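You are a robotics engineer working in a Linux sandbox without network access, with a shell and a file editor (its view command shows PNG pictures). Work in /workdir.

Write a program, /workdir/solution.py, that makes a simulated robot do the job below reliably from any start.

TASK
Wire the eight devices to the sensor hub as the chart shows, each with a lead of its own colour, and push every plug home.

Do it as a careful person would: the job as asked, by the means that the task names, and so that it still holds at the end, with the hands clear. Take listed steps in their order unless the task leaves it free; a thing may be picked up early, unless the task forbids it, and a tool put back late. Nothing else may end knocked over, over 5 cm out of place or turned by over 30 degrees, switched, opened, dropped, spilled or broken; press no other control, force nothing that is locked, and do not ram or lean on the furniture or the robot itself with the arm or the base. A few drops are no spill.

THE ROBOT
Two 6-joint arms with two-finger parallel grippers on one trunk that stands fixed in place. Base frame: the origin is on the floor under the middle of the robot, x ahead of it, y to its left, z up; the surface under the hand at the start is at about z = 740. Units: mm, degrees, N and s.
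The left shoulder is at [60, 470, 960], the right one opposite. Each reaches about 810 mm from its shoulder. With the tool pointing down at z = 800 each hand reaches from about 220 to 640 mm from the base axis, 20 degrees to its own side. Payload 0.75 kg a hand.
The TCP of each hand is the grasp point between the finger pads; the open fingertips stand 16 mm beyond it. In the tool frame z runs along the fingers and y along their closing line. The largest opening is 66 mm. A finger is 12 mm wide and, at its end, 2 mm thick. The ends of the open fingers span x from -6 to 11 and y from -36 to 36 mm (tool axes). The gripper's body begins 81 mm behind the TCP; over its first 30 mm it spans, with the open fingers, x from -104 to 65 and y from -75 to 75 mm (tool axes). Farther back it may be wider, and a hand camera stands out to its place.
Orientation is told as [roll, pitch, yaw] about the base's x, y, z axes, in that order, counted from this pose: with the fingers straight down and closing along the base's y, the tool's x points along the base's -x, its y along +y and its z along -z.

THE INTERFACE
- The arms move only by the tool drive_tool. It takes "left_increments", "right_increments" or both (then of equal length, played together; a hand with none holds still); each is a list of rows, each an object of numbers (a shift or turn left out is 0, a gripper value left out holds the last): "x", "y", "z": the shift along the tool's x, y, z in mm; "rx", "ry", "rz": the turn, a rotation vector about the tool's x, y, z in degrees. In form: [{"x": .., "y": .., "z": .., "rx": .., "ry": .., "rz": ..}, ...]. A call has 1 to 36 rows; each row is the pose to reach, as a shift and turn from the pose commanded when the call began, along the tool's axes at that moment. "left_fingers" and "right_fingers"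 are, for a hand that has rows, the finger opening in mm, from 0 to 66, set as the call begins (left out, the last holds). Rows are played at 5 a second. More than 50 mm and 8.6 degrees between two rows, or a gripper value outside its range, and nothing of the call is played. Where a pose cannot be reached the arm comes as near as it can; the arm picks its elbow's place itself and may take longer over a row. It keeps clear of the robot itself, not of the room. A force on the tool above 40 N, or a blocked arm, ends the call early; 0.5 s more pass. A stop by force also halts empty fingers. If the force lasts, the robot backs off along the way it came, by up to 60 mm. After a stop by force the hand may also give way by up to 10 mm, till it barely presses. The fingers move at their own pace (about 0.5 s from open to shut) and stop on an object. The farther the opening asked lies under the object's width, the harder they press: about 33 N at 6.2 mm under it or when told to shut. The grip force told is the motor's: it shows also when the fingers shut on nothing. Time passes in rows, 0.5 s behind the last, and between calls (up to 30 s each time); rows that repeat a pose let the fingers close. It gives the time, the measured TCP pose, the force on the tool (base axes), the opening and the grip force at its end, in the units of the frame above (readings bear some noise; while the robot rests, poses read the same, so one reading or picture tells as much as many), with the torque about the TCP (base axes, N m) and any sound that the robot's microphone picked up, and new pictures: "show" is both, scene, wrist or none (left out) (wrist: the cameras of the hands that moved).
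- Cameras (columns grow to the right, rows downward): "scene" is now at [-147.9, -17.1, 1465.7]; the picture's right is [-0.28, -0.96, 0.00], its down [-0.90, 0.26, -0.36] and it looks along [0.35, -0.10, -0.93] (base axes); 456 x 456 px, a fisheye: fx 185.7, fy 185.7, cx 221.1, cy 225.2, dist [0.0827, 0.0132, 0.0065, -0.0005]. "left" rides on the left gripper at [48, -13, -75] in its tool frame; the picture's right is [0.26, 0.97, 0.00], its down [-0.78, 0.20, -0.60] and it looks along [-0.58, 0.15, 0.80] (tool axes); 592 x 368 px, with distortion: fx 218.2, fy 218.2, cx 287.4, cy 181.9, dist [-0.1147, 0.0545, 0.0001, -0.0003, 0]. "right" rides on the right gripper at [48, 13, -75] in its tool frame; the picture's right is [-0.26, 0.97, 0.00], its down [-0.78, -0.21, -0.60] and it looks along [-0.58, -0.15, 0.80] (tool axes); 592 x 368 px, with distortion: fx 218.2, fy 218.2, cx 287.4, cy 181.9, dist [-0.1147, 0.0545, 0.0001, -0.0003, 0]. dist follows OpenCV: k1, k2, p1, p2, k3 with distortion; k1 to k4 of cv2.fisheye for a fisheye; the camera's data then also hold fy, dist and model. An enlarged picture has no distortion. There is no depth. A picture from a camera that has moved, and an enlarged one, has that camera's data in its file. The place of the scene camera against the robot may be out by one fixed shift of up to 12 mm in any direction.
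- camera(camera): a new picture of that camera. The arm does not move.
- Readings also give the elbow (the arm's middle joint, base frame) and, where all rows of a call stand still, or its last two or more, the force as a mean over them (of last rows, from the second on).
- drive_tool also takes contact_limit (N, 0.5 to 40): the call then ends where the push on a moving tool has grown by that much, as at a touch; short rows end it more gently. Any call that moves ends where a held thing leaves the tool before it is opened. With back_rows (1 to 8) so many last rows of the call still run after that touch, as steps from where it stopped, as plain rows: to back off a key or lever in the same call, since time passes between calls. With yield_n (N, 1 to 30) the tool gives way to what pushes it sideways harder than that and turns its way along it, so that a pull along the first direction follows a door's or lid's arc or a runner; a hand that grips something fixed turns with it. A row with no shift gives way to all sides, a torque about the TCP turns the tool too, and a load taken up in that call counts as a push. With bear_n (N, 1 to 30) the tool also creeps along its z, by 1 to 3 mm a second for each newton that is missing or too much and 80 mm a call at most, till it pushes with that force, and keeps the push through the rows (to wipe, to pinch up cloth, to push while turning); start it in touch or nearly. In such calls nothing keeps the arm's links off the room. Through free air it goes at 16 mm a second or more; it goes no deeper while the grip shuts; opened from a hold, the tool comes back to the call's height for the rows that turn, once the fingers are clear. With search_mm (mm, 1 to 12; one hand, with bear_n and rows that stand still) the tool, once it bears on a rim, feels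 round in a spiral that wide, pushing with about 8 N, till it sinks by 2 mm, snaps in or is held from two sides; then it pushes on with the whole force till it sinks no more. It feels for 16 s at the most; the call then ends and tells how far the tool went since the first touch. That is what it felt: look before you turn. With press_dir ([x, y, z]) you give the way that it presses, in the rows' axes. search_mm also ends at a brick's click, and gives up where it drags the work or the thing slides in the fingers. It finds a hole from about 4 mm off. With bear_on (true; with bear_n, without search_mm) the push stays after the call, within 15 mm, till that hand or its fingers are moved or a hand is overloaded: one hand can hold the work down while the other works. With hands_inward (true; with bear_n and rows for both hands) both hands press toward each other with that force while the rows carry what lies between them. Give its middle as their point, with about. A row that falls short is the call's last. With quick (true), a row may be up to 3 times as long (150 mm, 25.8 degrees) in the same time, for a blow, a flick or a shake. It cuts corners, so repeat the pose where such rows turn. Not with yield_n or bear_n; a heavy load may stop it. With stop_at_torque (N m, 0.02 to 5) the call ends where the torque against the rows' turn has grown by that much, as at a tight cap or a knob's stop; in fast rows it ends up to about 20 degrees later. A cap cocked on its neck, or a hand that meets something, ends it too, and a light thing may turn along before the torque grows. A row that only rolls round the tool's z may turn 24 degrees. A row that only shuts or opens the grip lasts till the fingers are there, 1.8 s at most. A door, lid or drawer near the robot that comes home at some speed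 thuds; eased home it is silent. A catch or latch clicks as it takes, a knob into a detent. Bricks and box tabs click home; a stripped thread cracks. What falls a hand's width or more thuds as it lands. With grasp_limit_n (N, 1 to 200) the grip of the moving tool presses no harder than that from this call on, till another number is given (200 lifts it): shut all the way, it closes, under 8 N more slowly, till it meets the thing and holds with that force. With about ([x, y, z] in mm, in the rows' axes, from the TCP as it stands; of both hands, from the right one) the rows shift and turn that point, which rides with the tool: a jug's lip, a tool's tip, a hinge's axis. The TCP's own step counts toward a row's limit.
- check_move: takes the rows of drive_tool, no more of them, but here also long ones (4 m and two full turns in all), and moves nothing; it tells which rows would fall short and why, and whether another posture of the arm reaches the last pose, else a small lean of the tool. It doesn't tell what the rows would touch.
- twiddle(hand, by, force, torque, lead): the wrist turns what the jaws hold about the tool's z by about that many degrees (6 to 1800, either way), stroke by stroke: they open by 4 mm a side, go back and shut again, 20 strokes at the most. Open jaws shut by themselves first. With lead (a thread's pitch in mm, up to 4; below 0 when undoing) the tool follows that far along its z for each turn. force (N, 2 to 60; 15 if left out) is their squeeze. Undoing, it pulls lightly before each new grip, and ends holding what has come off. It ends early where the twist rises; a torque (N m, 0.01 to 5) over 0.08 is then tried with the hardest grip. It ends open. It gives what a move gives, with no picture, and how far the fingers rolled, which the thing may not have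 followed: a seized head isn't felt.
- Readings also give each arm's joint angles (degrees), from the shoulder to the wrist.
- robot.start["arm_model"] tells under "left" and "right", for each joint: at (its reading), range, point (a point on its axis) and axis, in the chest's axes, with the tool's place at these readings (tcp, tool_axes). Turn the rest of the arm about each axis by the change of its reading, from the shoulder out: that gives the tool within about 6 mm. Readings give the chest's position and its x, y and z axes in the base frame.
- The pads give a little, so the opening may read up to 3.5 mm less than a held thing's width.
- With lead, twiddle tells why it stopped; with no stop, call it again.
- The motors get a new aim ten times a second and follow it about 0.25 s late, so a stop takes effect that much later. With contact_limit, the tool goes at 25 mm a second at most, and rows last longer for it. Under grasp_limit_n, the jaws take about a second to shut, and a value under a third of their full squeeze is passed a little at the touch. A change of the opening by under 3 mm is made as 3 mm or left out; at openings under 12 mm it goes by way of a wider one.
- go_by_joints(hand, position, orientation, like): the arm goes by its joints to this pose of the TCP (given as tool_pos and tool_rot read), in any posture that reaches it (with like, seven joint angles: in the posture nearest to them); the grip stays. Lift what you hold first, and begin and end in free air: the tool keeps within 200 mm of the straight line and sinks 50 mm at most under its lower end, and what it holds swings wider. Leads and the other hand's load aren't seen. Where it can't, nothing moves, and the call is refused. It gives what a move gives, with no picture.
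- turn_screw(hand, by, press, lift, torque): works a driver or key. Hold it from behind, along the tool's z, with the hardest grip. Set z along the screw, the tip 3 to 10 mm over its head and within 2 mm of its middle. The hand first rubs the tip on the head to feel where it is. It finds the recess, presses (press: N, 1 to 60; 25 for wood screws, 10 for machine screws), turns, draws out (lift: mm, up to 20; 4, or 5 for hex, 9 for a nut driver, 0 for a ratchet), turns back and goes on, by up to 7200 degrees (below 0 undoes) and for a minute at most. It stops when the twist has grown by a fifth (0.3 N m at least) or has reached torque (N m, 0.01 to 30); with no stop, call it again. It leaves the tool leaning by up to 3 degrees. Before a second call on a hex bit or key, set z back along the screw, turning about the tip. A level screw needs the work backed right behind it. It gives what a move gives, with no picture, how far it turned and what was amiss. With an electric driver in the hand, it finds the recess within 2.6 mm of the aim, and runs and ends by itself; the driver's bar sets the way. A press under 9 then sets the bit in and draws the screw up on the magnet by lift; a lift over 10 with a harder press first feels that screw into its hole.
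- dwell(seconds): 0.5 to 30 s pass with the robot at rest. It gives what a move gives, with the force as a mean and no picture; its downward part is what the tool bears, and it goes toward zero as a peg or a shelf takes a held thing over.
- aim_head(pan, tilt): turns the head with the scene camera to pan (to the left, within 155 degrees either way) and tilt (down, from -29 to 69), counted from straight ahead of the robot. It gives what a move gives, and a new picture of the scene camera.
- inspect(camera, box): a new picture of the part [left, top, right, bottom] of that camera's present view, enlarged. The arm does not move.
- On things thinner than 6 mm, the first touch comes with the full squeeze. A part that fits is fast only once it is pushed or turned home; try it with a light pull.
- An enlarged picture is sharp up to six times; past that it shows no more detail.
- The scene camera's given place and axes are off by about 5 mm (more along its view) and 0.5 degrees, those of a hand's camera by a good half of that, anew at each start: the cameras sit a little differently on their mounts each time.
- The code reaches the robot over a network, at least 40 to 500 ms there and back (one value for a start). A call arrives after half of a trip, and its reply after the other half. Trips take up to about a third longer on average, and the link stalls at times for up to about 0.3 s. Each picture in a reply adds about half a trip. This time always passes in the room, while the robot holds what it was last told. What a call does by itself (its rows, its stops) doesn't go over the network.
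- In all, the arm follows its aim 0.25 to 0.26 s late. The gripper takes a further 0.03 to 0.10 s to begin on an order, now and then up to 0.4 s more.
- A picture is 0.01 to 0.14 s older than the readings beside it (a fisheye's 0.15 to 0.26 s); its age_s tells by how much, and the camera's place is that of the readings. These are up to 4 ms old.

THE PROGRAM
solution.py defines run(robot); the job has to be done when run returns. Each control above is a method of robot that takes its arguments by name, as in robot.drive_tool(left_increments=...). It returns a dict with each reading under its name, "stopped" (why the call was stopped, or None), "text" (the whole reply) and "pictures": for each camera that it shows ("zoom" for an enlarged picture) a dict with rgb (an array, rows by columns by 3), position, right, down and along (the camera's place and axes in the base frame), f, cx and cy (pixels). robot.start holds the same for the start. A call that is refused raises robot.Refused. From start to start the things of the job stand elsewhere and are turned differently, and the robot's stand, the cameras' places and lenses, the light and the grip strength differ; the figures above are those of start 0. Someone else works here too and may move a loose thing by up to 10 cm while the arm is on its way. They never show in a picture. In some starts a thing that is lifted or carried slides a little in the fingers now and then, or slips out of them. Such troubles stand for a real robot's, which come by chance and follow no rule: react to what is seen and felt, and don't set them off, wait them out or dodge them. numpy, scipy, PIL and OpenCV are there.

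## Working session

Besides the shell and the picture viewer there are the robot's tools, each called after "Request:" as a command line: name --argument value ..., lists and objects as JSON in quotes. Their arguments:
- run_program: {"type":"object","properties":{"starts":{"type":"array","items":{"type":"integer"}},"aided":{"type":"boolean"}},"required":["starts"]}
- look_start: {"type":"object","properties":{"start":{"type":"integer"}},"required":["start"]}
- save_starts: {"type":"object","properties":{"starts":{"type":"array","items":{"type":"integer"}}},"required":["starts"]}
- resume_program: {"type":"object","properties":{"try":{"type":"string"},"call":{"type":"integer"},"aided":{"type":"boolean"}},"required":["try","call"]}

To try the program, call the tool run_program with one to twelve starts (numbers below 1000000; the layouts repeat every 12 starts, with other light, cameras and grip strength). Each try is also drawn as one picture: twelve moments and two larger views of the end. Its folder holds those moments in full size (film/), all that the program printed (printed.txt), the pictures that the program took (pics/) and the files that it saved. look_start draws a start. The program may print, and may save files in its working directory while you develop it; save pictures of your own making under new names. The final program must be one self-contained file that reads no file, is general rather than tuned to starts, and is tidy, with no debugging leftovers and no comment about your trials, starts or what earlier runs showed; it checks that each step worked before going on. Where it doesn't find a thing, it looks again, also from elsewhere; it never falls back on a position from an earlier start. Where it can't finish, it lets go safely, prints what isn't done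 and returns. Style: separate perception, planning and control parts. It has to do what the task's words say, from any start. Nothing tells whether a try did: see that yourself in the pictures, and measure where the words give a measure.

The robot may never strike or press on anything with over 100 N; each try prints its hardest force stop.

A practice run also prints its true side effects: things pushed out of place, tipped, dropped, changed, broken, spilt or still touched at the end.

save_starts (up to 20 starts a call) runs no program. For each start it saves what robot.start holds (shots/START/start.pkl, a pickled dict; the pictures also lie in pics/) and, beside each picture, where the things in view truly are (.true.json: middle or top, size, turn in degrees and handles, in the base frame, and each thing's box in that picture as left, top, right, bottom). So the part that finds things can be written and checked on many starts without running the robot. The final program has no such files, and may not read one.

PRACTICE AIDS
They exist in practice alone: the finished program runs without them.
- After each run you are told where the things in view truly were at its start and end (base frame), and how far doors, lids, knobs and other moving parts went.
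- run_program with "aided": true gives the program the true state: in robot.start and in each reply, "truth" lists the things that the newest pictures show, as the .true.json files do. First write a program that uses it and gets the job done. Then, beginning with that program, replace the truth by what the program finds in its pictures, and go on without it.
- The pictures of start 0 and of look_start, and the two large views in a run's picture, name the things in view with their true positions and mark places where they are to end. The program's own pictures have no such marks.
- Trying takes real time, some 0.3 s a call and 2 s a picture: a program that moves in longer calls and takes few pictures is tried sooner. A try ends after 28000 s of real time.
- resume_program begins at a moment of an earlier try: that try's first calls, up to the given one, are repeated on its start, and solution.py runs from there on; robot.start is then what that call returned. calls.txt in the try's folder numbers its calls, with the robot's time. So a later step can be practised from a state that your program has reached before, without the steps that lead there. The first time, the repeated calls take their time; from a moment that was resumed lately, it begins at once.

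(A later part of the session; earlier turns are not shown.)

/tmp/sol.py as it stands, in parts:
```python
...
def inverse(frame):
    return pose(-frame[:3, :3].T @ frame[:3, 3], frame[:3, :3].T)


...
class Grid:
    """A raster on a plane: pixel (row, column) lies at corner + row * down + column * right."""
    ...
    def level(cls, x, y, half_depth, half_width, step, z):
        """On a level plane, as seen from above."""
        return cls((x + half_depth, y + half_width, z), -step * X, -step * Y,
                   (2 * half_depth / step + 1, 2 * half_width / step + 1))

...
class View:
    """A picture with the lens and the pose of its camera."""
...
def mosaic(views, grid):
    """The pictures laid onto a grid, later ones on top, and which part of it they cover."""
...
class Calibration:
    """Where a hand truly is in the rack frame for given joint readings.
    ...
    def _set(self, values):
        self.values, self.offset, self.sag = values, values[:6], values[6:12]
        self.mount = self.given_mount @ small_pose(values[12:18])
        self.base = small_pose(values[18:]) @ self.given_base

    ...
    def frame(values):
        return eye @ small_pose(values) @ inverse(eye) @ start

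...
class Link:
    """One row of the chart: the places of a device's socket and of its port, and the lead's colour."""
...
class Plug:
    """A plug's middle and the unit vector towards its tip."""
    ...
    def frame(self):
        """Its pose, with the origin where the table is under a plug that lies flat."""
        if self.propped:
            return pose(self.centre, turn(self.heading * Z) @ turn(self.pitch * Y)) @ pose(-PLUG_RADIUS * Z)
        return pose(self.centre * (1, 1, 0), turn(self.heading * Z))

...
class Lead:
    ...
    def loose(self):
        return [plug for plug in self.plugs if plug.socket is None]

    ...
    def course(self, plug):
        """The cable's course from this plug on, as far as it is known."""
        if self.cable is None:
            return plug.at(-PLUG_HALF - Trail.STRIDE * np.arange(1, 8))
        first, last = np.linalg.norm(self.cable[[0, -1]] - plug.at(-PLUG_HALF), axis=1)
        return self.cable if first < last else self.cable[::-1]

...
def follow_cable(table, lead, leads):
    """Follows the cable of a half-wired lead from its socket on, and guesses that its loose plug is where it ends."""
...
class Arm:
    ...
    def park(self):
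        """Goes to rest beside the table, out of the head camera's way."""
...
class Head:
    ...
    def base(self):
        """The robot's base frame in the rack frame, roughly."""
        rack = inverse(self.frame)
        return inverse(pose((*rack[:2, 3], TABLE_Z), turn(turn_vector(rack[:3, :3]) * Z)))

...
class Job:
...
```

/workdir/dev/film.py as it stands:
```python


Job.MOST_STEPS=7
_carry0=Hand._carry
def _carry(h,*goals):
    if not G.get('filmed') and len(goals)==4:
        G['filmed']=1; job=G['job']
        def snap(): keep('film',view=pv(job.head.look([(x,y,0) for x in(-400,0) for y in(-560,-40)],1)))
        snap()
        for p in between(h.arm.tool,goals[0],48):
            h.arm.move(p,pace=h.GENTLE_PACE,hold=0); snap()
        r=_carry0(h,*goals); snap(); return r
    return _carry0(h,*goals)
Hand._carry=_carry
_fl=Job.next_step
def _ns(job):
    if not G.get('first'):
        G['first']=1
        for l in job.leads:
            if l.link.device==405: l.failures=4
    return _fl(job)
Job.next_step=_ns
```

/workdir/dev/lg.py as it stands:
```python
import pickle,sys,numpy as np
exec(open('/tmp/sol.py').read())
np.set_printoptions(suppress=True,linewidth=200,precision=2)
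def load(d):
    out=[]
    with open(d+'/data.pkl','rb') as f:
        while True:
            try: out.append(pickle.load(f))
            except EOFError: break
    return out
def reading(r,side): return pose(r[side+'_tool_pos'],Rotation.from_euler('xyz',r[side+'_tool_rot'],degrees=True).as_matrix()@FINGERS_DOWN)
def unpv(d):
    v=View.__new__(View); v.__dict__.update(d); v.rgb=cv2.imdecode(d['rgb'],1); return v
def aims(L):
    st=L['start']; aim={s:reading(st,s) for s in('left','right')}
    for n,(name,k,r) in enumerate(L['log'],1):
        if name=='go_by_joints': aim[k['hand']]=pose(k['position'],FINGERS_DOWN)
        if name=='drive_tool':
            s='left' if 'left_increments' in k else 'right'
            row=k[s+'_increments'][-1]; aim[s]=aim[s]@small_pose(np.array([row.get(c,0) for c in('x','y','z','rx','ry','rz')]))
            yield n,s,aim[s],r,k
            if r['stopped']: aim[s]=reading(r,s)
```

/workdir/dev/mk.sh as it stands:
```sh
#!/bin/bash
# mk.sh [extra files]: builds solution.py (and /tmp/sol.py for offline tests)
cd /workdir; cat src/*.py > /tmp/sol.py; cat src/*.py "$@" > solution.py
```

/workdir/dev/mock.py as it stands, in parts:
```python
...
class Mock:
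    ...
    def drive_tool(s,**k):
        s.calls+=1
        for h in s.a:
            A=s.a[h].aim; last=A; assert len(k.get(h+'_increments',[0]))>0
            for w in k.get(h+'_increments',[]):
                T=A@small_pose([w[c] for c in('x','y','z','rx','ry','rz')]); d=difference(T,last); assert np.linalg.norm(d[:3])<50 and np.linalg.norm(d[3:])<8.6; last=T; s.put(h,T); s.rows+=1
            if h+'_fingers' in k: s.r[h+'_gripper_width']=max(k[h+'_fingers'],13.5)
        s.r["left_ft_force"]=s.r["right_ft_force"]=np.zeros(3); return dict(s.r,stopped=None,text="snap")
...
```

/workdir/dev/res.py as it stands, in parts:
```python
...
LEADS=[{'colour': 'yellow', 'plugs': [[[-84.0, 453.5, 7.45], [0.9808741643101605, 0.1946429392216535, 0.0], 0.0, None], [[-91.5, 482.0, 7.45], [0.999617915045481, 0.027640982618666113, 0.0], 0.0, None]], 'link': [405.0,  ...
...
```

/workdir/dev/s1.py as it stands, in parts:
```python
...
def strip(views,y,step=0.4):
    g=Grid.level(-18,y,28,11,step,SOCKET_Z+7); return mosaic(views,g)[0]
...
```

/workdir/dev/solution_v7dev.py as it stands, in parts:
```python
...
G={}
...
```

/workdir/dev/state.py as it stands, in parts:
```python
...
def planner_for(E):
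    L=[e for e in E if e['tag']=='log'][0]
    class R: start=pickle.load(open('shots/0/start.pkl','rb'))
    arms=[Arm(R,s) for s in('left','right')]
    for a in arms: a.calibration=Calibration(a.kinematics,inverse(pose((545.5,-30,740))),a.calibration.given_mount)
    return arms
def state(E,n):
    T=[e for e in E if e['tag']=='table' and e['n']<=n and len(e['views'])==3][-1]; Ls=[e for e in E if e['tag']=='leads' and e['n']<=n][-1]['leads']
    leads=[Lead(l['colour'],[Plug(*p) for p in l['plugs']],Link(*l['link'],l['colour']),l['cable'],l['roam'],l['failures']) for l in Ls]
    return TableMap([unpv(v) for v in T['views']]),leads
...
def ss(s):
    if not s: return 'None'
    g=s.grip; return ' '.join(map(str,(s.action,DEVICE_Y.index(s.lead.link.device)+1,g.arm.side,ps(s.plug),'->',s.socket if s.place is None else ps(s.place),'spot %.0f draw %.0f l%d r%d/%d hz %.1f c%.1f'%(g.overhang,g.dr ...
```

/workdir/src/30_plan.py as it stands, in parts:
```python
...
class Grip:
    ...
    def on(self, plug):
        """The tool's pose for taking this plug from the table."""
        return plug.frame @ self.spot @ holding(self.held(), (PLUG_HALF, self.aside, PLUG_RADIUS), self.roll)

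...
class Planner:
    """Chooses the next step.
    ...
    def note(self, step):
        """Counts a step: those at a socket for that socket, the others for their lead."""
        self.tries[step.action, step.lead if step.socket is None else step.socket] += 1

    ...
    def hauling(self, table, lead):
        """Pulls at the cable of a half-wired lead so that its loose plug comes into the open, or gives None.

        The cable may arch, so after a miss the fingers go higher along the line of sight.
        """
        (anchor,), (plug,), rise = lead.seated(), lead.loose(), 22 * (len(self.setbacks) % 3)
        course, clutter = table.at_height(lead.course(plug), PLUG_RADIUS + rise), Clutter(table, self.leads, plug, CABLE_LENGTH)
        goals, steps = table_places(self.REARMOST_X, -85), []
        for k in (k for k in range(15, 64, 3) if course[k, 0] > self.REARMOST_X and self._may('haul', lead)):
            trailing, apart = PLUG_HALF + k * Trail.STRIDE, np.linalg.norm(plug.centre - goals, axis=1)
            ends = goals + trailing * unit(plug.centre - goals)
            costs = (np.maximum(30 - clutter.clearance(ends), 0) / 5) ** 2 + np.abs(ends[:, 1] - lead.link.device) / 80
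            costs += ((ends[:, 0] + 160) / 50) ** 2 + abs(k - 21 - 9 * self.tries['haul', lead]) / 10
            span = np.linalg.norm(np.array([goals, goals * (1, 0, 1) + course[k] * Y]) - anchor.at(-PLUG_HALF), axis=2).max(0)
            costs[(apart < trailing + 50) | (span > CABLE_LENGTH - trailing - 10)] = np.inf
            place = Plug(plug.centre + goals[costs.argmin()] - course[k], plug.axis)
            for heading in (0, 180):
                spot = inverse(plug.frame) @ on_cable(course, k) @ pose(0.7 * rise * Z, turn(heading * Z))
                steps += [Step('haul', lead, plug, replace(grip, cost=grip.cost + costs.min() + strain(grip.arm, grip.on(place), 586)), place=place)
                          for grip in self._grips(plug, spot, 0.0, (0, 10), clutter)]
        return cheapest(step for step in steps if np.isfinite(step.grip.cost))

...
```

```bash
cd /workdir; python - <<'E'
def sub(f,a,b):
    s=open(f).read(); assert s.count(a)==1,(f,a,s.count(a)); open(f,'w').write(s.replace(a,b))
P='src/30_plan.py'
sub(P,'''            place = Plug(plug.centre + goals[costs.argmin()] - course[k], plug.axis)
            for heading in (0, 180):
''','''            for side, heading in itertools.product((1, -1), (0, 180)):
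                best = np.where(side * (goals[:, 1] - course[k, 1]) > 0, costs, np.inf).argmin()
                place = Plug(plug.centre + (goals[best] - course[k]) * (1, 1, 0), plug.axis)
''')
sub(P,'''grip.cost + costs.min() + strain''','''grip.cost + costs[best] + strain''')
E
bash dev/mk.sh; python - <<'E'
exec(open('dev/state.py').read())
for run,n,dv in(('035_start82',697,-405),('028_start70',779,405)):
    E=load('runs/'+run);arms=planner_for(E)
    table,leads=state(E,n); P=Planner(arms,leads); l=[l for l in leads if l.link.device==dv][0]
    follow_cable(table,l,leads)
    for k in range(3):
        s=P.hauling(table,l); print(ss(s), s.grip.on(s.plug)[:3,3],s.grip.on(s.place)[:3,3]); P.setbacks.append((s.plug.frame@s.grip.spot)[:3,3]); P.note(s)
E
bash dev/mk.sh dev/rec.py dev/film.py dev/res.py
```

```text
haul 8 right (-454,-179,7 h-158 p-0 s0.00) -> (-262,-365,7 h-158 p-0 s1.00) spot 184 draw 0 l0 r0/0 hz 4.0 c12.4 [-285.49 -111.22   16.  ] [ -93.17 -297.07   16.  ]
haul 8 right (-454,-179,7 h-158 p-0 s0.00) -> (-261,-358,7 h-158 p-0 s1.00) spot 186 draw 0 l10 r0/0 hz 3.2 c12.4 [-290.34  -98.39   32.89] [ -96.91 -277.39   32.89]
haul 8 right (-454,-179,7 h-158 p-0 s0.00) -> (-260,-354,7 h-158 p-0 s1.00) spot 188 draw 0 l0 r0/0 hz 0.0 c10.1 [-289.7   -89.49   46.8 ] [ -94.83 -264.61   46.8 ]
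haul 1 left (-454,207,7 h159 p-0 s0.00) -> (-263,362,7 h159 p-0 s1.00) spot 183 draw 0 l0 r0/0 hz 0.0 c8.6 [-284.28  142.07   16.  ] [-93.39 296.56  16.  ]
haul 1 left (-454,207,7 h159 p-0 s0.00) -> (-263,354,7 h159 p-0 s1.00) spot 186 draw 0 l0 r0/0 hz 0.0 c9.4 [-284.92  133.83   31.4 ] [-93.25 280.83  31.4 ]
haul 1 left (-454,207,7 h159 p-0 s0.00) -> (-260,353,7 h159 p-0 s1.00) spot 188 draw 0 l0 r0/0 hz 0.0 c10.2 [-287.8   123.29   46.8 ] [-93.21 268.88  46.8 ]
```

Request:
resume_program --try "035_start82" --call 659

```text
start 82: the program ran to its end; ended at 1073 s after 40 calls; force stops 0; side effects: none; picture: runs/036_start82/film.png
truly, at the start (base frame, mm): yellow lead middle [349.0, 358.0, 745.0]; yellow plug middle [463.0, 386.0, 748.0], turned 112.0 degrees; yellow plug middle [474.0, 348.0, 747.0], turned 83.0 degrees; grey lead middle [362.0, 276.0, 743.0]; grey plug middle [488.0, 249.0, 747.0], turned -110.0 degrees; grey plug middle [471.0, 213.0, 747.0], turned -110.0 degrees; yellow lead middle [288.0, 130.0, 743.0]; yellow plug middle [417.0, 139.0, 747.0], turned -96.0 degrees; yellow plug middle [413.0, 94.0, 747.0], turned -96.0 degrees; grey lead middle [303.0, 61.0, 743.0]; grey plug middle [428.0, 45.0, 747.0], turned -108.0 degrees; grey plug middle [414.0, 2.0, 747.0], turned -108.0 degrees; grey lead middle [271.0, -98.0, 743.0]; grey plug middle [393.0, -58.0, 747.0], turned -82.0 degrees; grey plug middle [399.0, -104.0, 747.0], turned -82.0 degrees; yellow lead middle [369.0, -162.0, 743.0]
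truly, at the end (base frame, mm): yellow lead middle [472.0, 450.0, 745.0]; grey lead middle [437.0, 146.0, 771.0]; grey plug middle [527.0, 305.0, 782.0], turned -90.0 degrees; grey plug middle [528.0, -11.0, 783.0], turned -90.0 degrees; yellow lead middle [427.0, 93.0, 761.0]; yellow plug middle [528.0, 235.0, 781.0], turned -90.0 degrees; yellow plug middle [528.0, -47.0, 783.0], turned -90.0 degrees; grey lead middle [407.0, 129.0, 761.0]; grey plug middle [528.0, 165.0, 782.0], turned -90.0 degrees; grey plug middle [528.0, 96.0, 782.0], turned -90.0 degrees; grey lead middle [421.0, -97.0, 759.0]; grey plug middle [528.0, 24.0, 782.0], turned -90.0 degrees; grey plug middle [527.0, -225.0, 781.0], turned -91.0 degrees; yellow lead middle [407.0, -222.0, 757.0]; yellow plug middle [528.0, -156.0, 782.0], turned -90.0 degrees; yellow plug middle [528.0, -295.0, 781.0], turned -90.0 degrees
Looking again: the sockets are not in view.
Looking again: the sockets are not in view.
Looking again: the sockets are not in view.
Looking again: the sockets are not in view.
Looking again: the sockets are not in view.
Giving up: the rack or the chart cannot be made out.
0 of 8 devices are wired.
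```

```bash
cd /workdir; cat src/15_arm.py | sed -n '/class Calibration/,$p'; grep -A2 calibrated runs/035_start82/out.txt | grep -v move | cut -c1-400; ls runs/035_start82/pics | head -20; sed -n 1,14p runs/035_start82/calls.txt
```

```text
class Calibration:
    """Where a hand truly is in the rack frame for given joint readings.

    The readings are out by an offset and a sag of each joint. These, the camera's seat on
    the hand and the place of the base are fitted to what the hand's camera sees of the rack.
    """
    SPREAD = np.r_[[2.0] * 6, [1.0] * 6, [3.0] * 3, [0.3] * 3, 12, 12, 1.0, 0.1, 0.1, 1.0]

    def __init__(self, kinematics, base, mount):
        self.kinematics, self.given_base, self.given_mount = kinematics, base, mount
        self.sights = []
        self._set(np.zeros(len(self.SPREAD)))

    def _set(self, values):
        self.values, self.offset, self.sag = values, values[:6], values[6:12]
        self.mount = self.given_mount @ small_pose(values[12:18])
        self.base = small_pose(values[18:]) @ self.given_base

    def _errors(self, joints):
        return self.offset + self.sag * self.kinematics.loads(joints)

    def tool(self, joints):
        return self.base @ self.kinematics.forward(joints + self._errors(joints))

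    def joints(self, tool, near):
        """The joint readings at which the hand has this true pose, or None."""
        true = self.kinematics.solve(inverse(self.base) @ tool, near + self._errors(near))
        return None if true is None else true - self._errors(true - self._errors(true))

    def posture(self, tool):
        """For a tool pose: the reach from shoulder to wrist, the wrist's bend, its downward part and its twist."""
        _, shoulder, elbow, _, wrist, _ = self.kinematics.points
        upper, lower = np.linalg.norm(elbow - shoulder), np.linalg.norm(wrist - elbow)
        span = apply(tool @ inverse(self.kinematics.tool), wrist) - apply(self.base, shoulder)
        reach, outward = np.linalg.norm(span), unit(span)
        up = unit(Z - outward * outward[2])
        cos = np.clip((lower ** 2 + reach ** 2 - upper ** 2) / (2 * lower * reach), -1, 1)
        sin = math.sqrt(1 - cos ** 2)
        along, below = tool[:3, 2] @ (cos * outward - sin * up), tool[:3, 2] @ (-sin * outward - cos * up)
        twist = heading_of(np.cross(tool[:3, 1], Z)) - heading_of(span)
        return reach, math.degrees(math.acos(np.clip(along, -1, 1))), math.degrees(math.atan2(below, along)), twist

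    def place(self, view, joints):
        """The view of the hand's camera at these joint readings, in the rack frame."""
        given = self.kinematics.forward(joints) @ self.given_mount
        return view.moved(self.tool(joints) @ self.mount @ inverse(given))

    def fit(self):
        def errors(values):
            self._set(values)
            misses = [(self.place(v, q).project(p) - uv).ravel() / 0.6 for v, q, p, uv in self.sights]
            return np.concatenate(misses + [values / self.SPREAD])

        self._set(least_squares(errors, self.values, loss='soft_l1', x_scale=self.SPREAD).x)


28 38s calibrated [12, 14, 13, 14, 22, 23, 8, 10] [ 0.63  0.15 -0.46 -2.51  1.22 -0.69  0.   -0.07  0.3  -0.09 -0.1  -0.    3.38 -1.92 -6.93 -0.09 -0.03 -0.02  7.64 -2.22 -0.29 -0.07  0.01 -0.46]
--
45 66s calibrated [14, 15, 11, 15, 23, 29, 17, 9] [ 0.83  0.19 -0.29 -3.06 -1.27 -0.81  0.    0.04 -0.06  0.09  0.1   0.   -1.48  1.72  7.94  0.06 -0.04 -0.03 -0.54  4.7  -0.45  0.04 -0.05 -0.1 ]
48 66s leads 1:(-81,416,7 h21 s0.87) (-70,380,7 h-2 s0.81) | 2:(-70,242,7 h-20 s0.87) (-54,278,7 h-20 s0.84) | 3:(-126,172,7 h-1 s0.81) (-130,125,7 h-2 s0.80) | 4:(-128,30,7 h-20 s0.86) (-112,74,7 h-20 s0.83) | 5:(-150,-28,7 h10 s0.82) (-142,-73,7 h10 s0.80) | 6:(-48,-148,7 h1 s0.86) (-52,-103,7 h0 s0.84) | 7:(-150,-274,7 h31 s0.79) (-177,-238,7 h38 s0.74) | 8:(-118,-440,7 h-1 s0.84) (-146,-384,7 
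48 66s STEP untangle 1 left (-70,380,7 h-2 s0.81) -> (-80,464,7 h18 s1.00) spot 0 draw 0 lean 18 roll 0/0 hazard 0.0 cost 0.7
000_left.json
000_left.png
000_right.json
000_right.png
000_scene.json
000_scene.png
006_scene.json
006_scene.png
007_zoom.json
007_zoom.png
008_zoom.json
008_zoom.png
009_zoom.json
009_zoom.png
010_zoom.json
010_zoom.png
011_zoom.json
011_zoom.png
012_zoom.json
012_zoom.png
1 2.4 s drive_tool
2 3.2 s go_by_joints
3 5.5 s drive_tool
4 6.4 s go_by_joints
5 7.8 s aim_head
6 7.9 s inspect
7 8.2 s inspect
8 8.3 s inspect
9 8.5 s inspect
10 9.0 s inspect
11 9.2 s inspect
12 12.3 s drive_tool
13 12.4 s camera
14 15.2 s drive_tool
```

```bash
cd /workdir; python - <<'E'
exec(open('dev/lg.py').read())
import json,re
d='runs/035_start82'; E=load(d); T=[e for e in E if e['tag']=='table' and e['n']<=659 and len(e['views'])==3][-1]
j=json.load(open(d+'/pics/%03d_zoom.json'%T['n'])); j['rgb']=np.zeros((2,2,3))
frame=T['views'][2]['pose']@inverse(View(j).pose); print(frame)
vals=[[float(v) for v in l.split('] [')[1].strip(' ]\n').split()] for l in open(d+'/out.txt') if 'calibrated' in l]
open('dev/prep.py','w').write('''

def _prepare(job):
    h=job.head; h.wide=View(h.robot.camera(camera='scene')['pictures']['scene']); h.frame=np.array(%r)
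    job.links=[Link(*l['link'],l['colour']) for l in LEADS]
    for arm,v in zip(job.arms,%r):
        arm.calibration=Calibration(arm.kinematics,h.base(),arm.calibration.given_mount); arm.calibration._set(np.array(v)); arm.park()
Job.prepare=_prepare
'''%(frame.tolist(),vals))
E
bash dev/mk.sh dev/rec.py dev/film.py dev/prep.py dev/res.py
```

```text
Traceback (most recent call last):
  File "<stdin>", line 4, in <module>
FileNotFoundError: [Errno 2] No such file or directory: 'runs/035_start82/pics/659_zoom.json'
cat: dev/prep.py: No such file or directory
```

Request:
resume_program --try "035_start82" --call 659

```text
start 82: the program ran to its end; ended at 1073 s after 40 calls; force stops 0; side effects: none; picture: runs/037_start82/film.png
truly, at the start (base frame, mm): yellow lead middle [349.0, 358.0, 745.0]; yellow plug middle [463.0, 386.0, 748.0], turned 112.0 degrees; yellow plug middle [474.0, 348.0, 747.0], turned 83.0 degrees; grey lead middle [362.0, 276.0, 743.0]; grey plug middle [488.0, 249.0, 747.0], turned -110.0 degrees; grey plug middle [471.0, 213.0, 747.0], turned -110.0 degrees; yellow lead middle [288.0, 130.0, 743.0]; yellow plug middle [417.0, 139.0, 747.0], turned -96.0 degrees; yellow plug middle [413.0, 94.0, 747.0], turned -96.0 degrees; grey lead middle [303.0, 61.0, 743.0]; grey plug middle [428.0, 45.0, 747.0], turned -108.0 degrees; grey plug middle [414.0, 2.0, 747.0], turned -108.0 degrees; grey lead middle [271.0, -98.0, 743.0]; grey plug middle [393.0, -58.0, 747.0], turned -82.0 degrees; grey plug middle [399.0, -104.0, 747.0], turned -82.0 degrees; yellow lead middle [369.0, -162.0, 743.0]
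truly, at the end (base frame, mm): yellow lead middle [472.0, 450.0, 745.0]; grey lead middle [437.0, 146.0, 771.0]; grey plug middle [527.0, 305.0, 782.0], turned -90.0 degrees; grey plug middle [528.0, -11.0, 783.0], turned -90.0 degrees; yellow lead middle [427.0, 93.0, 761.0]; yellow plug middle [528.0, 235.0, 781.0], turned -90.0 degrees; yellow plug middle [528.0, -47.0, 783.0], turned -90.0 degrees; grey lead middle [407.0, 129.0, 761.0]; grey plug middle [528.0, 165.0, 782.0], turned -90.0 degrees; grey plug middle [528.0, 96.0, 782.0], turned -90.0 degrees; grey lead middle [421.0, -97.0, 759.0]; grey plug middle [528.0, 24.0, 782.0], turned -90.0 degrees; grey plug middle [527.0, -225.0, 781.0], turned -91.0 degrees; yellow lead middle [407.0, -222.0, 757.0]; yellow plug middle [528.0, -156.0, 782.0], turned -90.0 degrees; yellow plug middle [528.0, -295.0, 781.0], turned -90.0 degrees
Looking again: the sockets are not in view.
Looking again: the sockets are not in view.
Looking again: the sockets are not in view.
Looking again: the sockets are not in view.
Looking again: the sockets are not in view.
Giving up: the rack or the chart cannot be made out.
0 of 8 devices are wired.
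```

```bash
cd /workdir; d=$(ls -d runs/*_start82 | tail -1); grep -E "STEP|TROUBLE|leads|width|!|Error" $d/out.txt | cut -c1-190; python - $d <<'E'
exec(open('dev/lg.py').read())
E=load(sys.argv[1]); ims=[]
for e in E:
    if e['tag']=='film':
        im=mosaic([unpv(e['view'])],Grid.level(-190,-290,210,270,1.35,7))[0]; ims.append(np.clip(im*1.3,0,255).astype(np.uint8)[...,::-1])
while len(ims)%4: ims.append(ims[0]*0)
cv2.imwrite('/tmp/m.png',np.vstack([np.hstack(ims[i:i+4]) for i in range(0,len(ims),4)]))
E
```

```text
9 1056s TROUBLE the sockets are not in view
16 1060s TROUBLE the sockets are not in view
23 1064s TROUBLE the sockets are not in view
30 1068s TROUBLE the sockets are not in view
37 1072s TROUBLE the sockets are not in view
37 1072s TROUBLE the rack or the chart cannot be made outTraceback (most recent call last):
  File "<stdin>", line 7, in <module>
    return _nx.concatenate(arrs, 0, dtype=dtype, casting=casting)
           ~~~~~~~~~~~~~~~^^^^^^^^^^^^^^^^^^^^^^^^^^^^^^^^^^^^^^^
ValueError: need at least one array to concatenate
```

View /tmp/m.png

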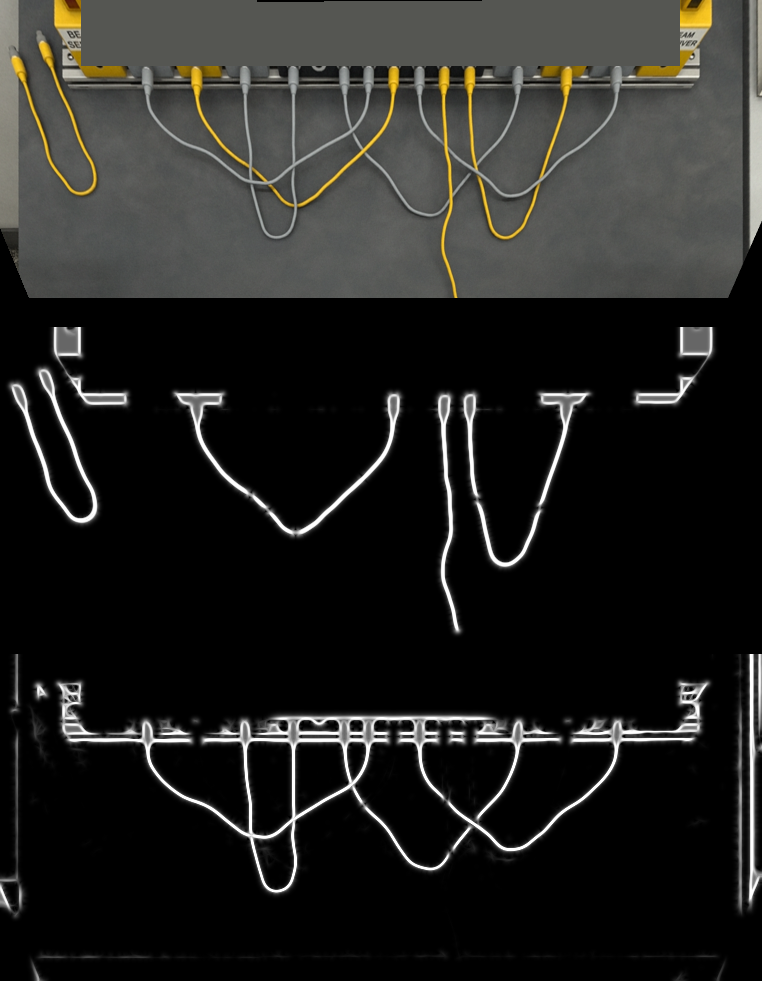

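```bash
cd /workdir; python - <<'E'
exec(open('dev/lg.py').read())
import json,re
d='runs/035_start82'; E=load(d); T=[e for e in E if e['tag']=='table' and len(e['views'])==3][0]
j=json.load(open(d+'/pics/%03d_zoom.json'%T['n'])); print(j.keys()); j['rgb']=np.zeros((2,2,3))
frame=T['views'][2]['pose']@inverse(View(j).pose); print(frame)
vals=[[float(v) for v in l.split('] [')[1].strip(' ]\n').split()] for l in open(d+'/out.txt') if 'calibrated' in l]
open('dev/prep.py','w').write('''

def _prepare(job):
    h=job.head; h.wide=View(h.robot.camera(camera='scene')['pictures']['scene']); h.frame=np.array(%r)
    job.links=[Link(*l['link'],l['colour']) for l in LEADS]
    for arm,v in zip(job.arms,%r):
        arm.calibration=Calibration(arm.kinematics,h.base(),arm.calibration.given_mount); arm.calibration._set(np.array(v)); arm.park()
Job.prepare=_prepare
'''%(frame.tolist(),vals))
print([len(v) for v in vals])
E
bash dev/mk.sh dev/rec.py dev/film.py dev/prep.py dev/res.py; grep -n "class Link" -A6 src/20_rack.py
```

```text
135:class Link:
136-    """One row of the chart: the places of a device's socket and of its port, and the lead's colour."""
137-    device: float
138-    port: float
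139-    colour: str
140-
141-    def __str__(self):
Traceback (most recent call last):
  File "<stdin>", line 4, in <module>
FileNotFoundError: [Errno 2] No such file or directory: 'runs/035_start82/pics/048_zoom.json'
cat: dev/prep.py: No such file or directory
```

```bash
cd /workdir; ls runs/035_start82/pics | grep json | tr '\n' ' ' | cut -c1-900; echo; ls runs/035_start82/pics | wc -l; sed -n 44,50p runs/035_start82/calls.txt
```

```text
000_left.json 000_right.json 000_scene.json 006_scene.json 007_zoom.json 008_zoom.json 009_zoom.json 010_zoom.json 011_zoom.json 012_zoom.json 014_left.json 017_left.json 019_left.json 022_left.json 024_left.json 027_left.json 029_left.json 032_left.json 036_right.json 038_right.json 041_right.json 043_right.json 046_right.json 048_right.json 051_right.json 053_right.json 056_zoom.json 057_zoom.json 058_zoom.json 061_zoom.json 078_zoom.json 079_zoom.json 080_zoom.json 097_zoom.json 098_zoom.json 099_zoom.json 1001_zoom.json 1002_zoom.json 1003_zoom.json 1005_zoom.json 1007_zoom.json 1010_zoom.json 1012_zoom.json 1014_zoom.json 1015_zoom.json 1016_zoom.json 1031_zoom.json 1032_zoom.json 1033_zoom.json 1035_zoom.json 1037_zoom.json 1040_zoom.json 1042_zoom.json 1044_zoom.json 1045_zoom.json 1046_zoom.json 1048_zoom.json 1050_zoom.json 1053_zoom.json 1055_zoom.json 1070_zoom.json 1071_zoom.

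798
44 62.9 s camera
45 66.2 s drive_tool
46 66.3 s inspect
47 66.4 s inspect
48 66.6 s inspect
49 73.3 s drive_tool
50 73.4 s inspect
```

```bash
cd /workdir; python - <<'E' && bash dev/mk.sh dev/rec.py dev/film.py dev/prep.py dev/res.py && echo BUILT
exec(open('dev/lg.py').read())
import json,re
d='runs/035_start82'; E=load(d); T=[e for e in E if e['tag']=='table' and len(e['views'])==3][0]
for k in (0,2):
    j=json.load(open(d+'/pics/%03d_zoom.json'%(56+k))); j['rgb']=np.zeros((2,2,3))
    frame=T['views'][k]['pose']@inverse(View(j).pose); print(frame[:3].ravel())
vals=[[float(v) for v in l.split('] [')[1].strip(' ]\n').split()] for l in open(d+'/out.txt') if 'calibrated' in l]
open('dev/prep.py','w').write('''

def _prepare(job):
    h=job.head; h.wide=View(h.robot.camera(camera='scene')['pictures']['scene']); h.frame=np.array(%r)
    job.links=[Link(*l['link'],l['colour']) for l in LEADS]
    for arm,v in zip(job.arms,%r):
        arm.calibration=Calibration(arm.kinematics,h.base(),arm.calibration.given_mount); arm.calibration._set(np.array(v)); arm.park()
Job.prepare=_prepare
'''%(frame.tolist(),vals))
print([len(v) for v in vals])
E
```

```text
[   1.     -0.     -0.   -551.51    0.      1.      0.     25.45    0.     -0.      1.   -746.14]
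[   1.     -0.     -0.   -551.51    0.      1.      0.     25.45    0.     -0.      1.   -746.14]
[24, 24]
BUILT
```

Request:
resume_program --try "035_start82" --call 659

```text
start 82: the program ran to its end; ended at 1328 s after 163 calls; force stops 0; side effects: none; picture: runs/038_start82/film.png
truly, at the start (base frame, mm): yellow lead middle [349.0, 358.0, 745.0]; yellow plug middle [463.0, 386.0, 748.0], turned 112.0 degrees; yellow plug middle [474.0, 348.0, 747.0], turned 83.0 degrees; grey lead middle [362.0, 276.0, 743.0]; grey plug middle [488.0, 249.0, 747.0], turned -110.0 degrees; grey plug middle [471.0, 213.0, 747.0], turned -110.0 degrees; yellow lead middle [288.0, 130.0, 743.0]; yellow plug middle [417.0, 139.0, 747.0], turned -96.0 degrees; yellow plug middle [413.0, 94.0, 747.0], turned -96.0 degrees; grey lead middle [303.0, 61.0, 743.0]; grey plug middle [428.0, 45.0, 747.0], turned -108.0 degrees; grey plug middle [414.0, 2.0, 747.0], turned -108.0 degrees; grey lead middle [271.0, -98.0, 743.0]; grey plug middle [393.0, -58.0, 747.0], turned -82.0 degrees; grey plug middle [399.0, -104.0, 747.0], turned -82.0 degrees; yellow lead middle [369.0, -162.0, 743.0]
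truly, at the end (base frame, mm): yellow lead middle [472.0, 450.0, 745.0]; grey lead middle [437.0, 146.0, 771.0]; grey plug middle [527.0, 305.0, 782.0], turned -90.0 degrees; grey plug middle [528.0, -11.0, 783.0], turned -90.0 degrees; yellow lead middle [427.0, 93.0, 761.0]; yellow plug middle [528.0, 235.0, 781.0], turned -90.0 degrees; yellow plug middle [528.0, -47.0, 783.0], turned -90.0 degrees; grey lead middle [407.0, 129.0, 761.0]; grey plug middle [528.0, 165.0, 782.0], turned -90.0 degrees; grey plug middle [528.0, 96.0, 782.0], turned -90.0 degrees; grey lead middle [421.0, -98.0, 759.0]; grey plug middle [528.0, 24.0, 782.0], turned -89.0 degrees; grey plug middle [527.0, -225.0, 781.0], turned -91.0 degrees; yellow lead middle [407.0, -223.0, 757.0]; yellow plug middle [528.0, -156.0, 782.0], turned -90.0 degrees; yellow plug middle [528.0, -295.0, 781.0], turned -90.0 degrees
Trying again: a cable holds the hand back.
Trying again: the fingers missed a plug.
Trying again: the fingers missed a plug.
Not done: the yellow lead from device 1 from the left to port 2.
7 of 8 devices are wired.
```

```bash
cd /workdir; d=$(ls -d runs/*_start82 | tail -1); grep -E "STEP|TROUBLE|leads|width|!|Error" $d/out.txt | cut -c1-190; cat > dev/f6.py <<'E'
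exec(open('dev/lg.py').read())
E=load(sys.argv[1]); ims=[]
for e in E:
    if e['tag']=='film':
        im=mosaic([unpv(e['view'])],Grid.level(-190,-290,210,270,1.35,7))[0]; ims.append(np.clip(im*1.3,0,255).astype(np.uint8)[...,::-1])
while len(ims)%4: ims.append(ims[0]*0)
cv2.imwrite('/tmp/m.png',np.vstack([np.hstack(ims[i:i+4]) for i in range(0,len(ims),4)]))
E
python dev/f6.py $d
```

```text
8 1055s leads 1:(54,503,7 h20 s0.89) (30,544,7 h20 s0.71) | 8:(-106,-464,7 h-0 s0.84) (-100,-484,7 h9 s0.80)
8 1055s STEP seat 8 right (-106,-464,7 h-0 s0.84) -> -90.0 spot 0 draw 0 lean 16 roll 0/8 hazard 1.0 cost 2.6
19 1076s   width 13.5 33.5
46 1104s    ! ['heard: snap'] None
54 1112s leads 1:(54,503,7 h20 s0.89) (30,544,7 h20 s0.71) | 8:[-90] (-62,-322,7 h-42 s0.76)
54 1112s STEP seat 8 right (-62,-322,7 h-42 s0.76) -> -405.0 spot 0 draw 34 lean 32 roll 0/16 hazard 5.2 cost 7.7
64 1134s   width 13.5 32.3
67 1141s TROUBLE a cable holds the hand back
77 1158s leads 1:(54,503,7 h20 s0.89) (28,544,7 h20 s0.71) | 8:[-90] (-102,-264,7 h-79 s0.71)
77 1158s STEP lay 8 right (-102,-264,7 h-79 s0.71) -> (-130,-404,7 h-50 s1.00) spot -44 draw 66 lean 18 roll 0/0 hazard 4.0 cost 11.9
86 1184s TROUBLE the fingers missed a plug
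93 1191s leads 1:(54,503,7 h20 s0.89) (30,544,7 h20 s0.71) | 8:[-90] (-106,-264,7 h-62 s0.67)
93 1191s STEP lay 8 right (-106,-264,7 h-62 s0.67) -> (-130,-404,7 h-50 s1.00) spot -56 draw 74 lean 10 roll 0/0 hazard 4.0 cost 12.3
103 1216s TROUBLE the fingers missed a plug
110 1223s leads 1:(54,503,7 h20 s0.89) (28,544,7 h20 s0.71) | 8:[-90] (-110,-262,7 h-70 s0.68)
110 1223s STEP lay 8 right (-110,-262,7 h-70 s0.68) -> (-130,-404,7 h-50 s1.00) spot -43 draw 70 lean 18 roll 0/0 hazard 3.8 cost 12.0
121 1250s   width 2.9 6.8
131 1270s leads 1:(54,503,7 h20 s0.89) (30,544,7 h20 s0.71) | 8:[-90] (-105,-372,7 h-108 s0.80)
131 1270s STEP seat 8 right (-105,-372,7 h-108 s0.80) -> -405.0 spot 0 draw 0 lean 22 roll 0/16 hazard 1.5 cost 1.9
133 1282s TROUBLE a plug rests on its tip
134 1290s STEP seat 8 right (-112,-372,11 h-92 s0.80) -> -405.0 spot 0 draw 0 lean 25 roll 0/0 hazard 0.0 cost 0.1
142 1302s   width 13.1 33.6
152 1320s    ! ['heard: snap'] None
160 1328s leads 1:(54,503,7 h20 s0.89) (30,544,7 h20 s0.71)
```

View /tmp/m.png

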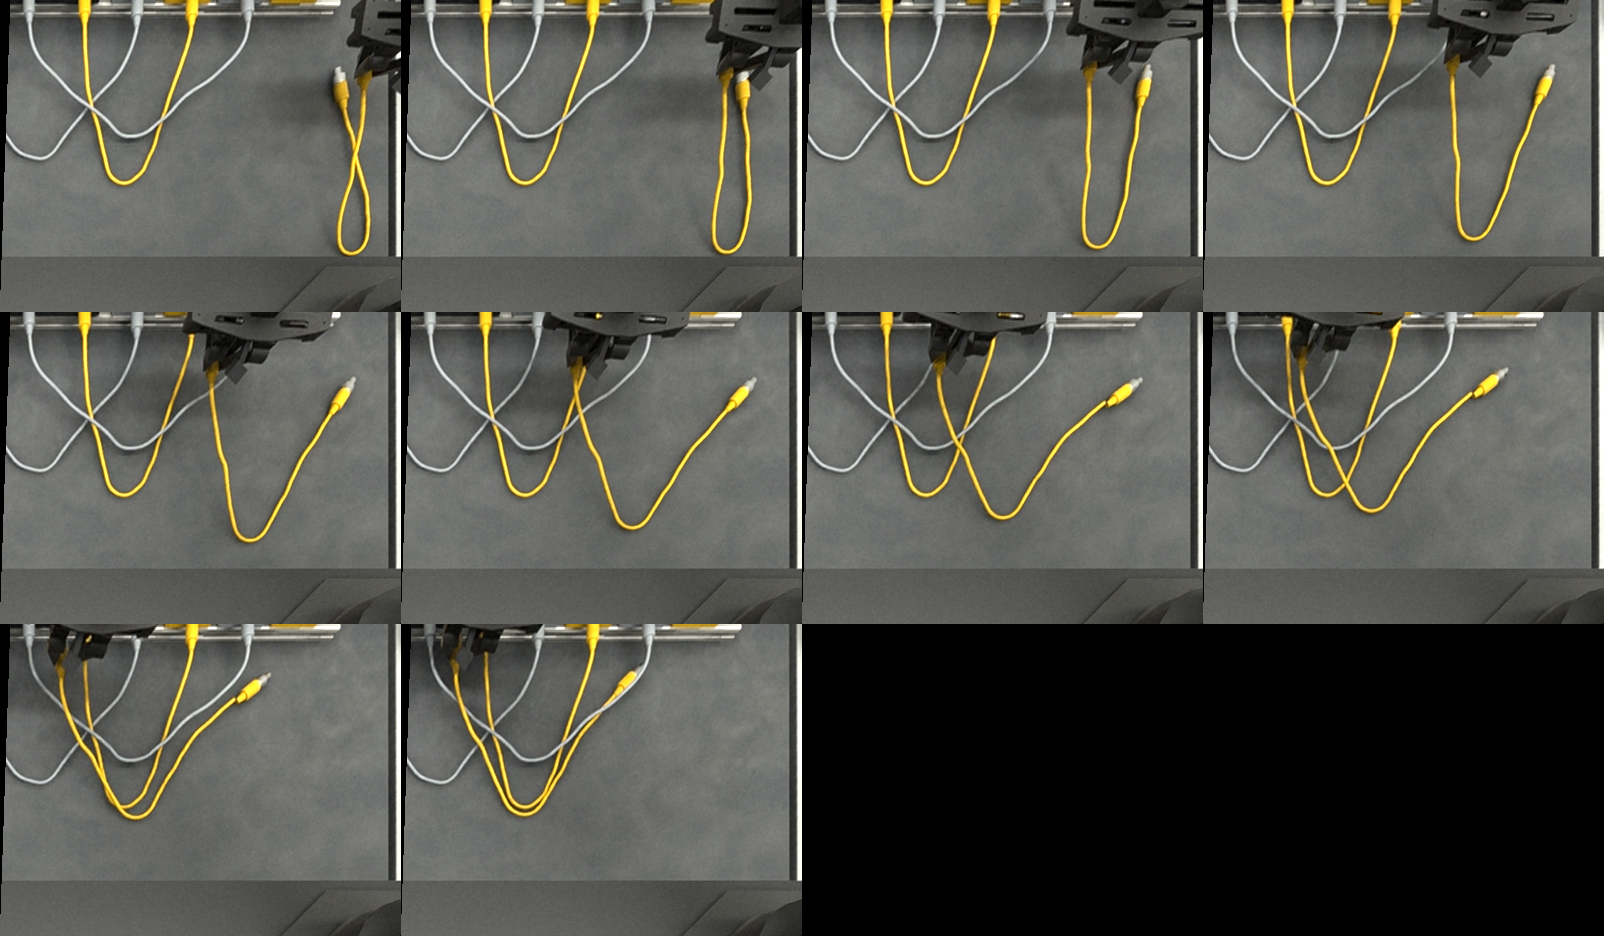

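```bash
cd /workdir; python dev/mkres.py runs/035_start82 687; python - <<'E' && bash dev/mk.sh dev/rec.py dev/prep.py dev/res.py dev/again.py && echo BUILT
exec(open('dev/lg.py').read())
E=load('runs/035_start82'); L=[e for e in E if e['tag']=='log'][0]['log']
calls=[(n,k,r.get('clock')) for n,k,r in L[659:684]]
print([(n,c) for n,k,c in calls][:4],calls[-1][0])
open('dev/again.py','w').write('''

Job.MOST_STEPS=7
_run3=run
def run(robot):
    for n,k,c in %r:
        if n=='drive_tool': robot.drive_tool(**k)
    _run3(robot)
_fl=Job.next_step
def _ns(job):
    G['k']=G.get('k',0)+1
    for l in job.leads:
        if l.link.device==405: l.failures=4 if G['k']<5 and any(m.link.device==-405 and m.loose() and not m.loose()[0].certain for m in job.leads) else 0
        if l.link.device==-405 and l.loose() and l.loose()[0].certain: l.failures=8
    return _fl(job)
Job.next_step=_ns
'''%(calls,))
E
grep -c "np\." dev/again.py
```

```text
[('drive_tool', 1057.9), ('inspect', None), ('drive_tool', 1059.7), ('drive_tool', 1060.7)] drive_tool
BUILT
0
```

Request:
resume_program --try "035_start82" --call 659

```text
start 82: the program ran to its end; ended at 1356 s after 171 calls; force stops 0; side effects: none; picture: runs/039_start82/film.png
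truly, at the start (base frame, mm): yellow lead middle [349.0, 358.0, 745.0]; yellow plug middle [463.0, 386.0, 748.0], turned 112.0 degrees; yellow plug middle [474.0, 348.0, 747.0], turned 83.0 degrees; grey lead middle [362.0, 276.0, 743.0]; grey plug middle [488.0, 249.0, 747.0], turned -110.0 degrees; grey plug middle [471.0, 213.0, 747.0], turned -110.0 degrees; yellow lead middle [288.0, 130.0, 743.0]; yellow plug middle [417.0, 139.0, 747.0], turned -96.0 degrees; yellow plug middle [413.0, 94.0, 747.0], turned -96.0 degrees; grey lead middle [303.0, 61.0, 743.0]; grey plug middle [428.0, 45.0, 747.0], turned -108.0 degrees; grey plug middle [414.0, 2.0, 747.0], turned -108.0 degrees; grey lead middle [271.0, -98.0, 743.0]; grey plug middle [393.0, -58.0, 747.0], turned -82.0 degrees; grey plug middle [399.0, -104.0, 747.0], turned -82.0 degrees; yellow lead middle [369.0, -162.0, 743.0]
truly, at the end (base frame, mm): yellow lead middle [447.0, 217.0, 775.0]; yellow plug middle [528.0, 60.0, 782.0], turned 89.0 degrees; grey lead middle [437.0, 154.0, 769.0]; grey plug middle [527.0, 304.0, 782.0], turned -89.0 degrees; grey plug middle [528.0, -11.0, 782.0], turned -93.0 degrees; yellow lead middle [428.0, 98.0, 765.0]; yellow plug middle [528.0, 235.0, 783.0], turned -90.0 degrees; yellow plug middle [528.0, -49.0, 782.0], turned -88.0 degrees; grey lead middle [407.0, 129.0, 761.0]; grey plug middle [528.0, 165.0, 782.0], turned -90.0 degrees; grey plug middle [528.0, 96.0, 782.0], turned -90.0 degrees; grey lead middle [422.0, -97.0, 758.0]; grey plug middle [528.0, 24.0, 782.0], turned -89.0 degrees; grey plug middle [527.0, -225.0, 781.0], turned -91.0 degrees; yellow lead middle [408.0, -226.0, 755.0]; yellow plug middle [528.0, -156.0, 782.0], turned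 -90.0 degrees
A plug of the yellow lead from device 8 from the left to port 7 has come out.
A plug of the yellow lead from device 3 from the left to port 5 has come out.
Not done: the yellow lead from device 8 from the left to port 7.
7 of 8 devices are wired.
```

```bash
cd /workdir; d=$(ls -d runs/*_start82 | tail -1); grep -E "STEP|TROUBLE|leads|width|!|Error" $d/out.txt | cut -c1-190
```

```text
8 1094s leads 1:(54,503,7 h20 s0.89) (30,544,7 h20 s0.71) | 8:(-39,-90,7 h30 s0.85) (-64,-388,7 h-60 s0.91)
8 1094s STEP drag 1 left (54,503,7 h20 s0.89) -> (-88,429,7 h-5 s1.00) spot -175 draw 0 lean 0 roll 0/0 hazard 0.0 cost 0.0
17 1115s   width 3.6 7.6
25 1126s leads 1:(-87,456,7 h9 s0.85) (-86,510,7 h10 s0.88) | 8:(-39,-90,7 h30 s0.85) (-64,-388,7 h-60 s0.91)
25 1126s STEP seat 1 left (-87,456,7 h9 s0.85) -> 90.0 spot 0 draw 0 lean 16 roll 0/-23 hazard 0.0 cost 1.9
36 1147s   width 13.1 33.0
47 1168s    ! ['heard: snap'] None
55 1177s leads 1:[90] (-22,314,7 h48 s0.78) | 8:(-39,-90,7 h30 s0.85) (-64,-388,7 h-60 s0.91)
55 1177s STEP lay 1 left (-22,314,7 h48 s0.78) -> (-130,404,7 h50 s1.00) spot -56 draw 26 lean 26 roll 0/0 hazard 12.0 cost 16.3
66 1205s   width 4.0 7.2
69 1216s    ! ['heard: pop'] None
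76 1223s leads 1:[90] (-130,382,7 h89 s0.79) | 3:(-92,354,7 h40 s0.83) [-18] | 8:(-39,-90,7 h30 s0.85) (-64,-388,7 h-60 s0.91)
76 1223s STEP push 3 right [-18] -> -18.0 spot 0 draw 0 lean 25 roll 0/16 hazard 0.0 cost 0.7
91 1252s leads 1:[90] (-129,382,7 h81 s0.79) | 3:(-90,353,7 h39 s0.87) [-18] | 8:(-39,-90,7 h30 s0.85) (-64,-388,7 h-60 s0.91)
91 1252s STEP seat 3 left (-90,353,7 h39 s0.87) -> 265.0 spot 0 draw 0 lean 25 roll 0/0 hazard 0.0 cost 0.0
99 1274s   width 13.5 33.7
108 1288s    ! ['heard: snap'] None
116 1296s leads 1:[90] (-118,377,7 h98 s0.79) | 8:(-39,-90,7 h30 s0.85) (-64,-388,7 h-60 s0.91)
116 1296s STEP seat 1 left (-118,377,7 h98 s0.79) -> 405.0 spot 0 draw 0 lean 25 roll 0/0 hazard 0.0 cost 0.0
118 1308s TROUBLE a plug rests on its tip
119 1315s STEP seat 1 left (-125,376,12 h85 s0.79) -> 405.0 spot 0 draw 0 lean 25 roll 0/0 hazard 0.0 cost 0.0
127 1331s   width 13.5 32.7
137 1348s    ! ['heard: snap'] None
145 1355s leads 8:(-39,-90,7 h30 s0.85) (-64,-388,7 h-60 s0.91)
```

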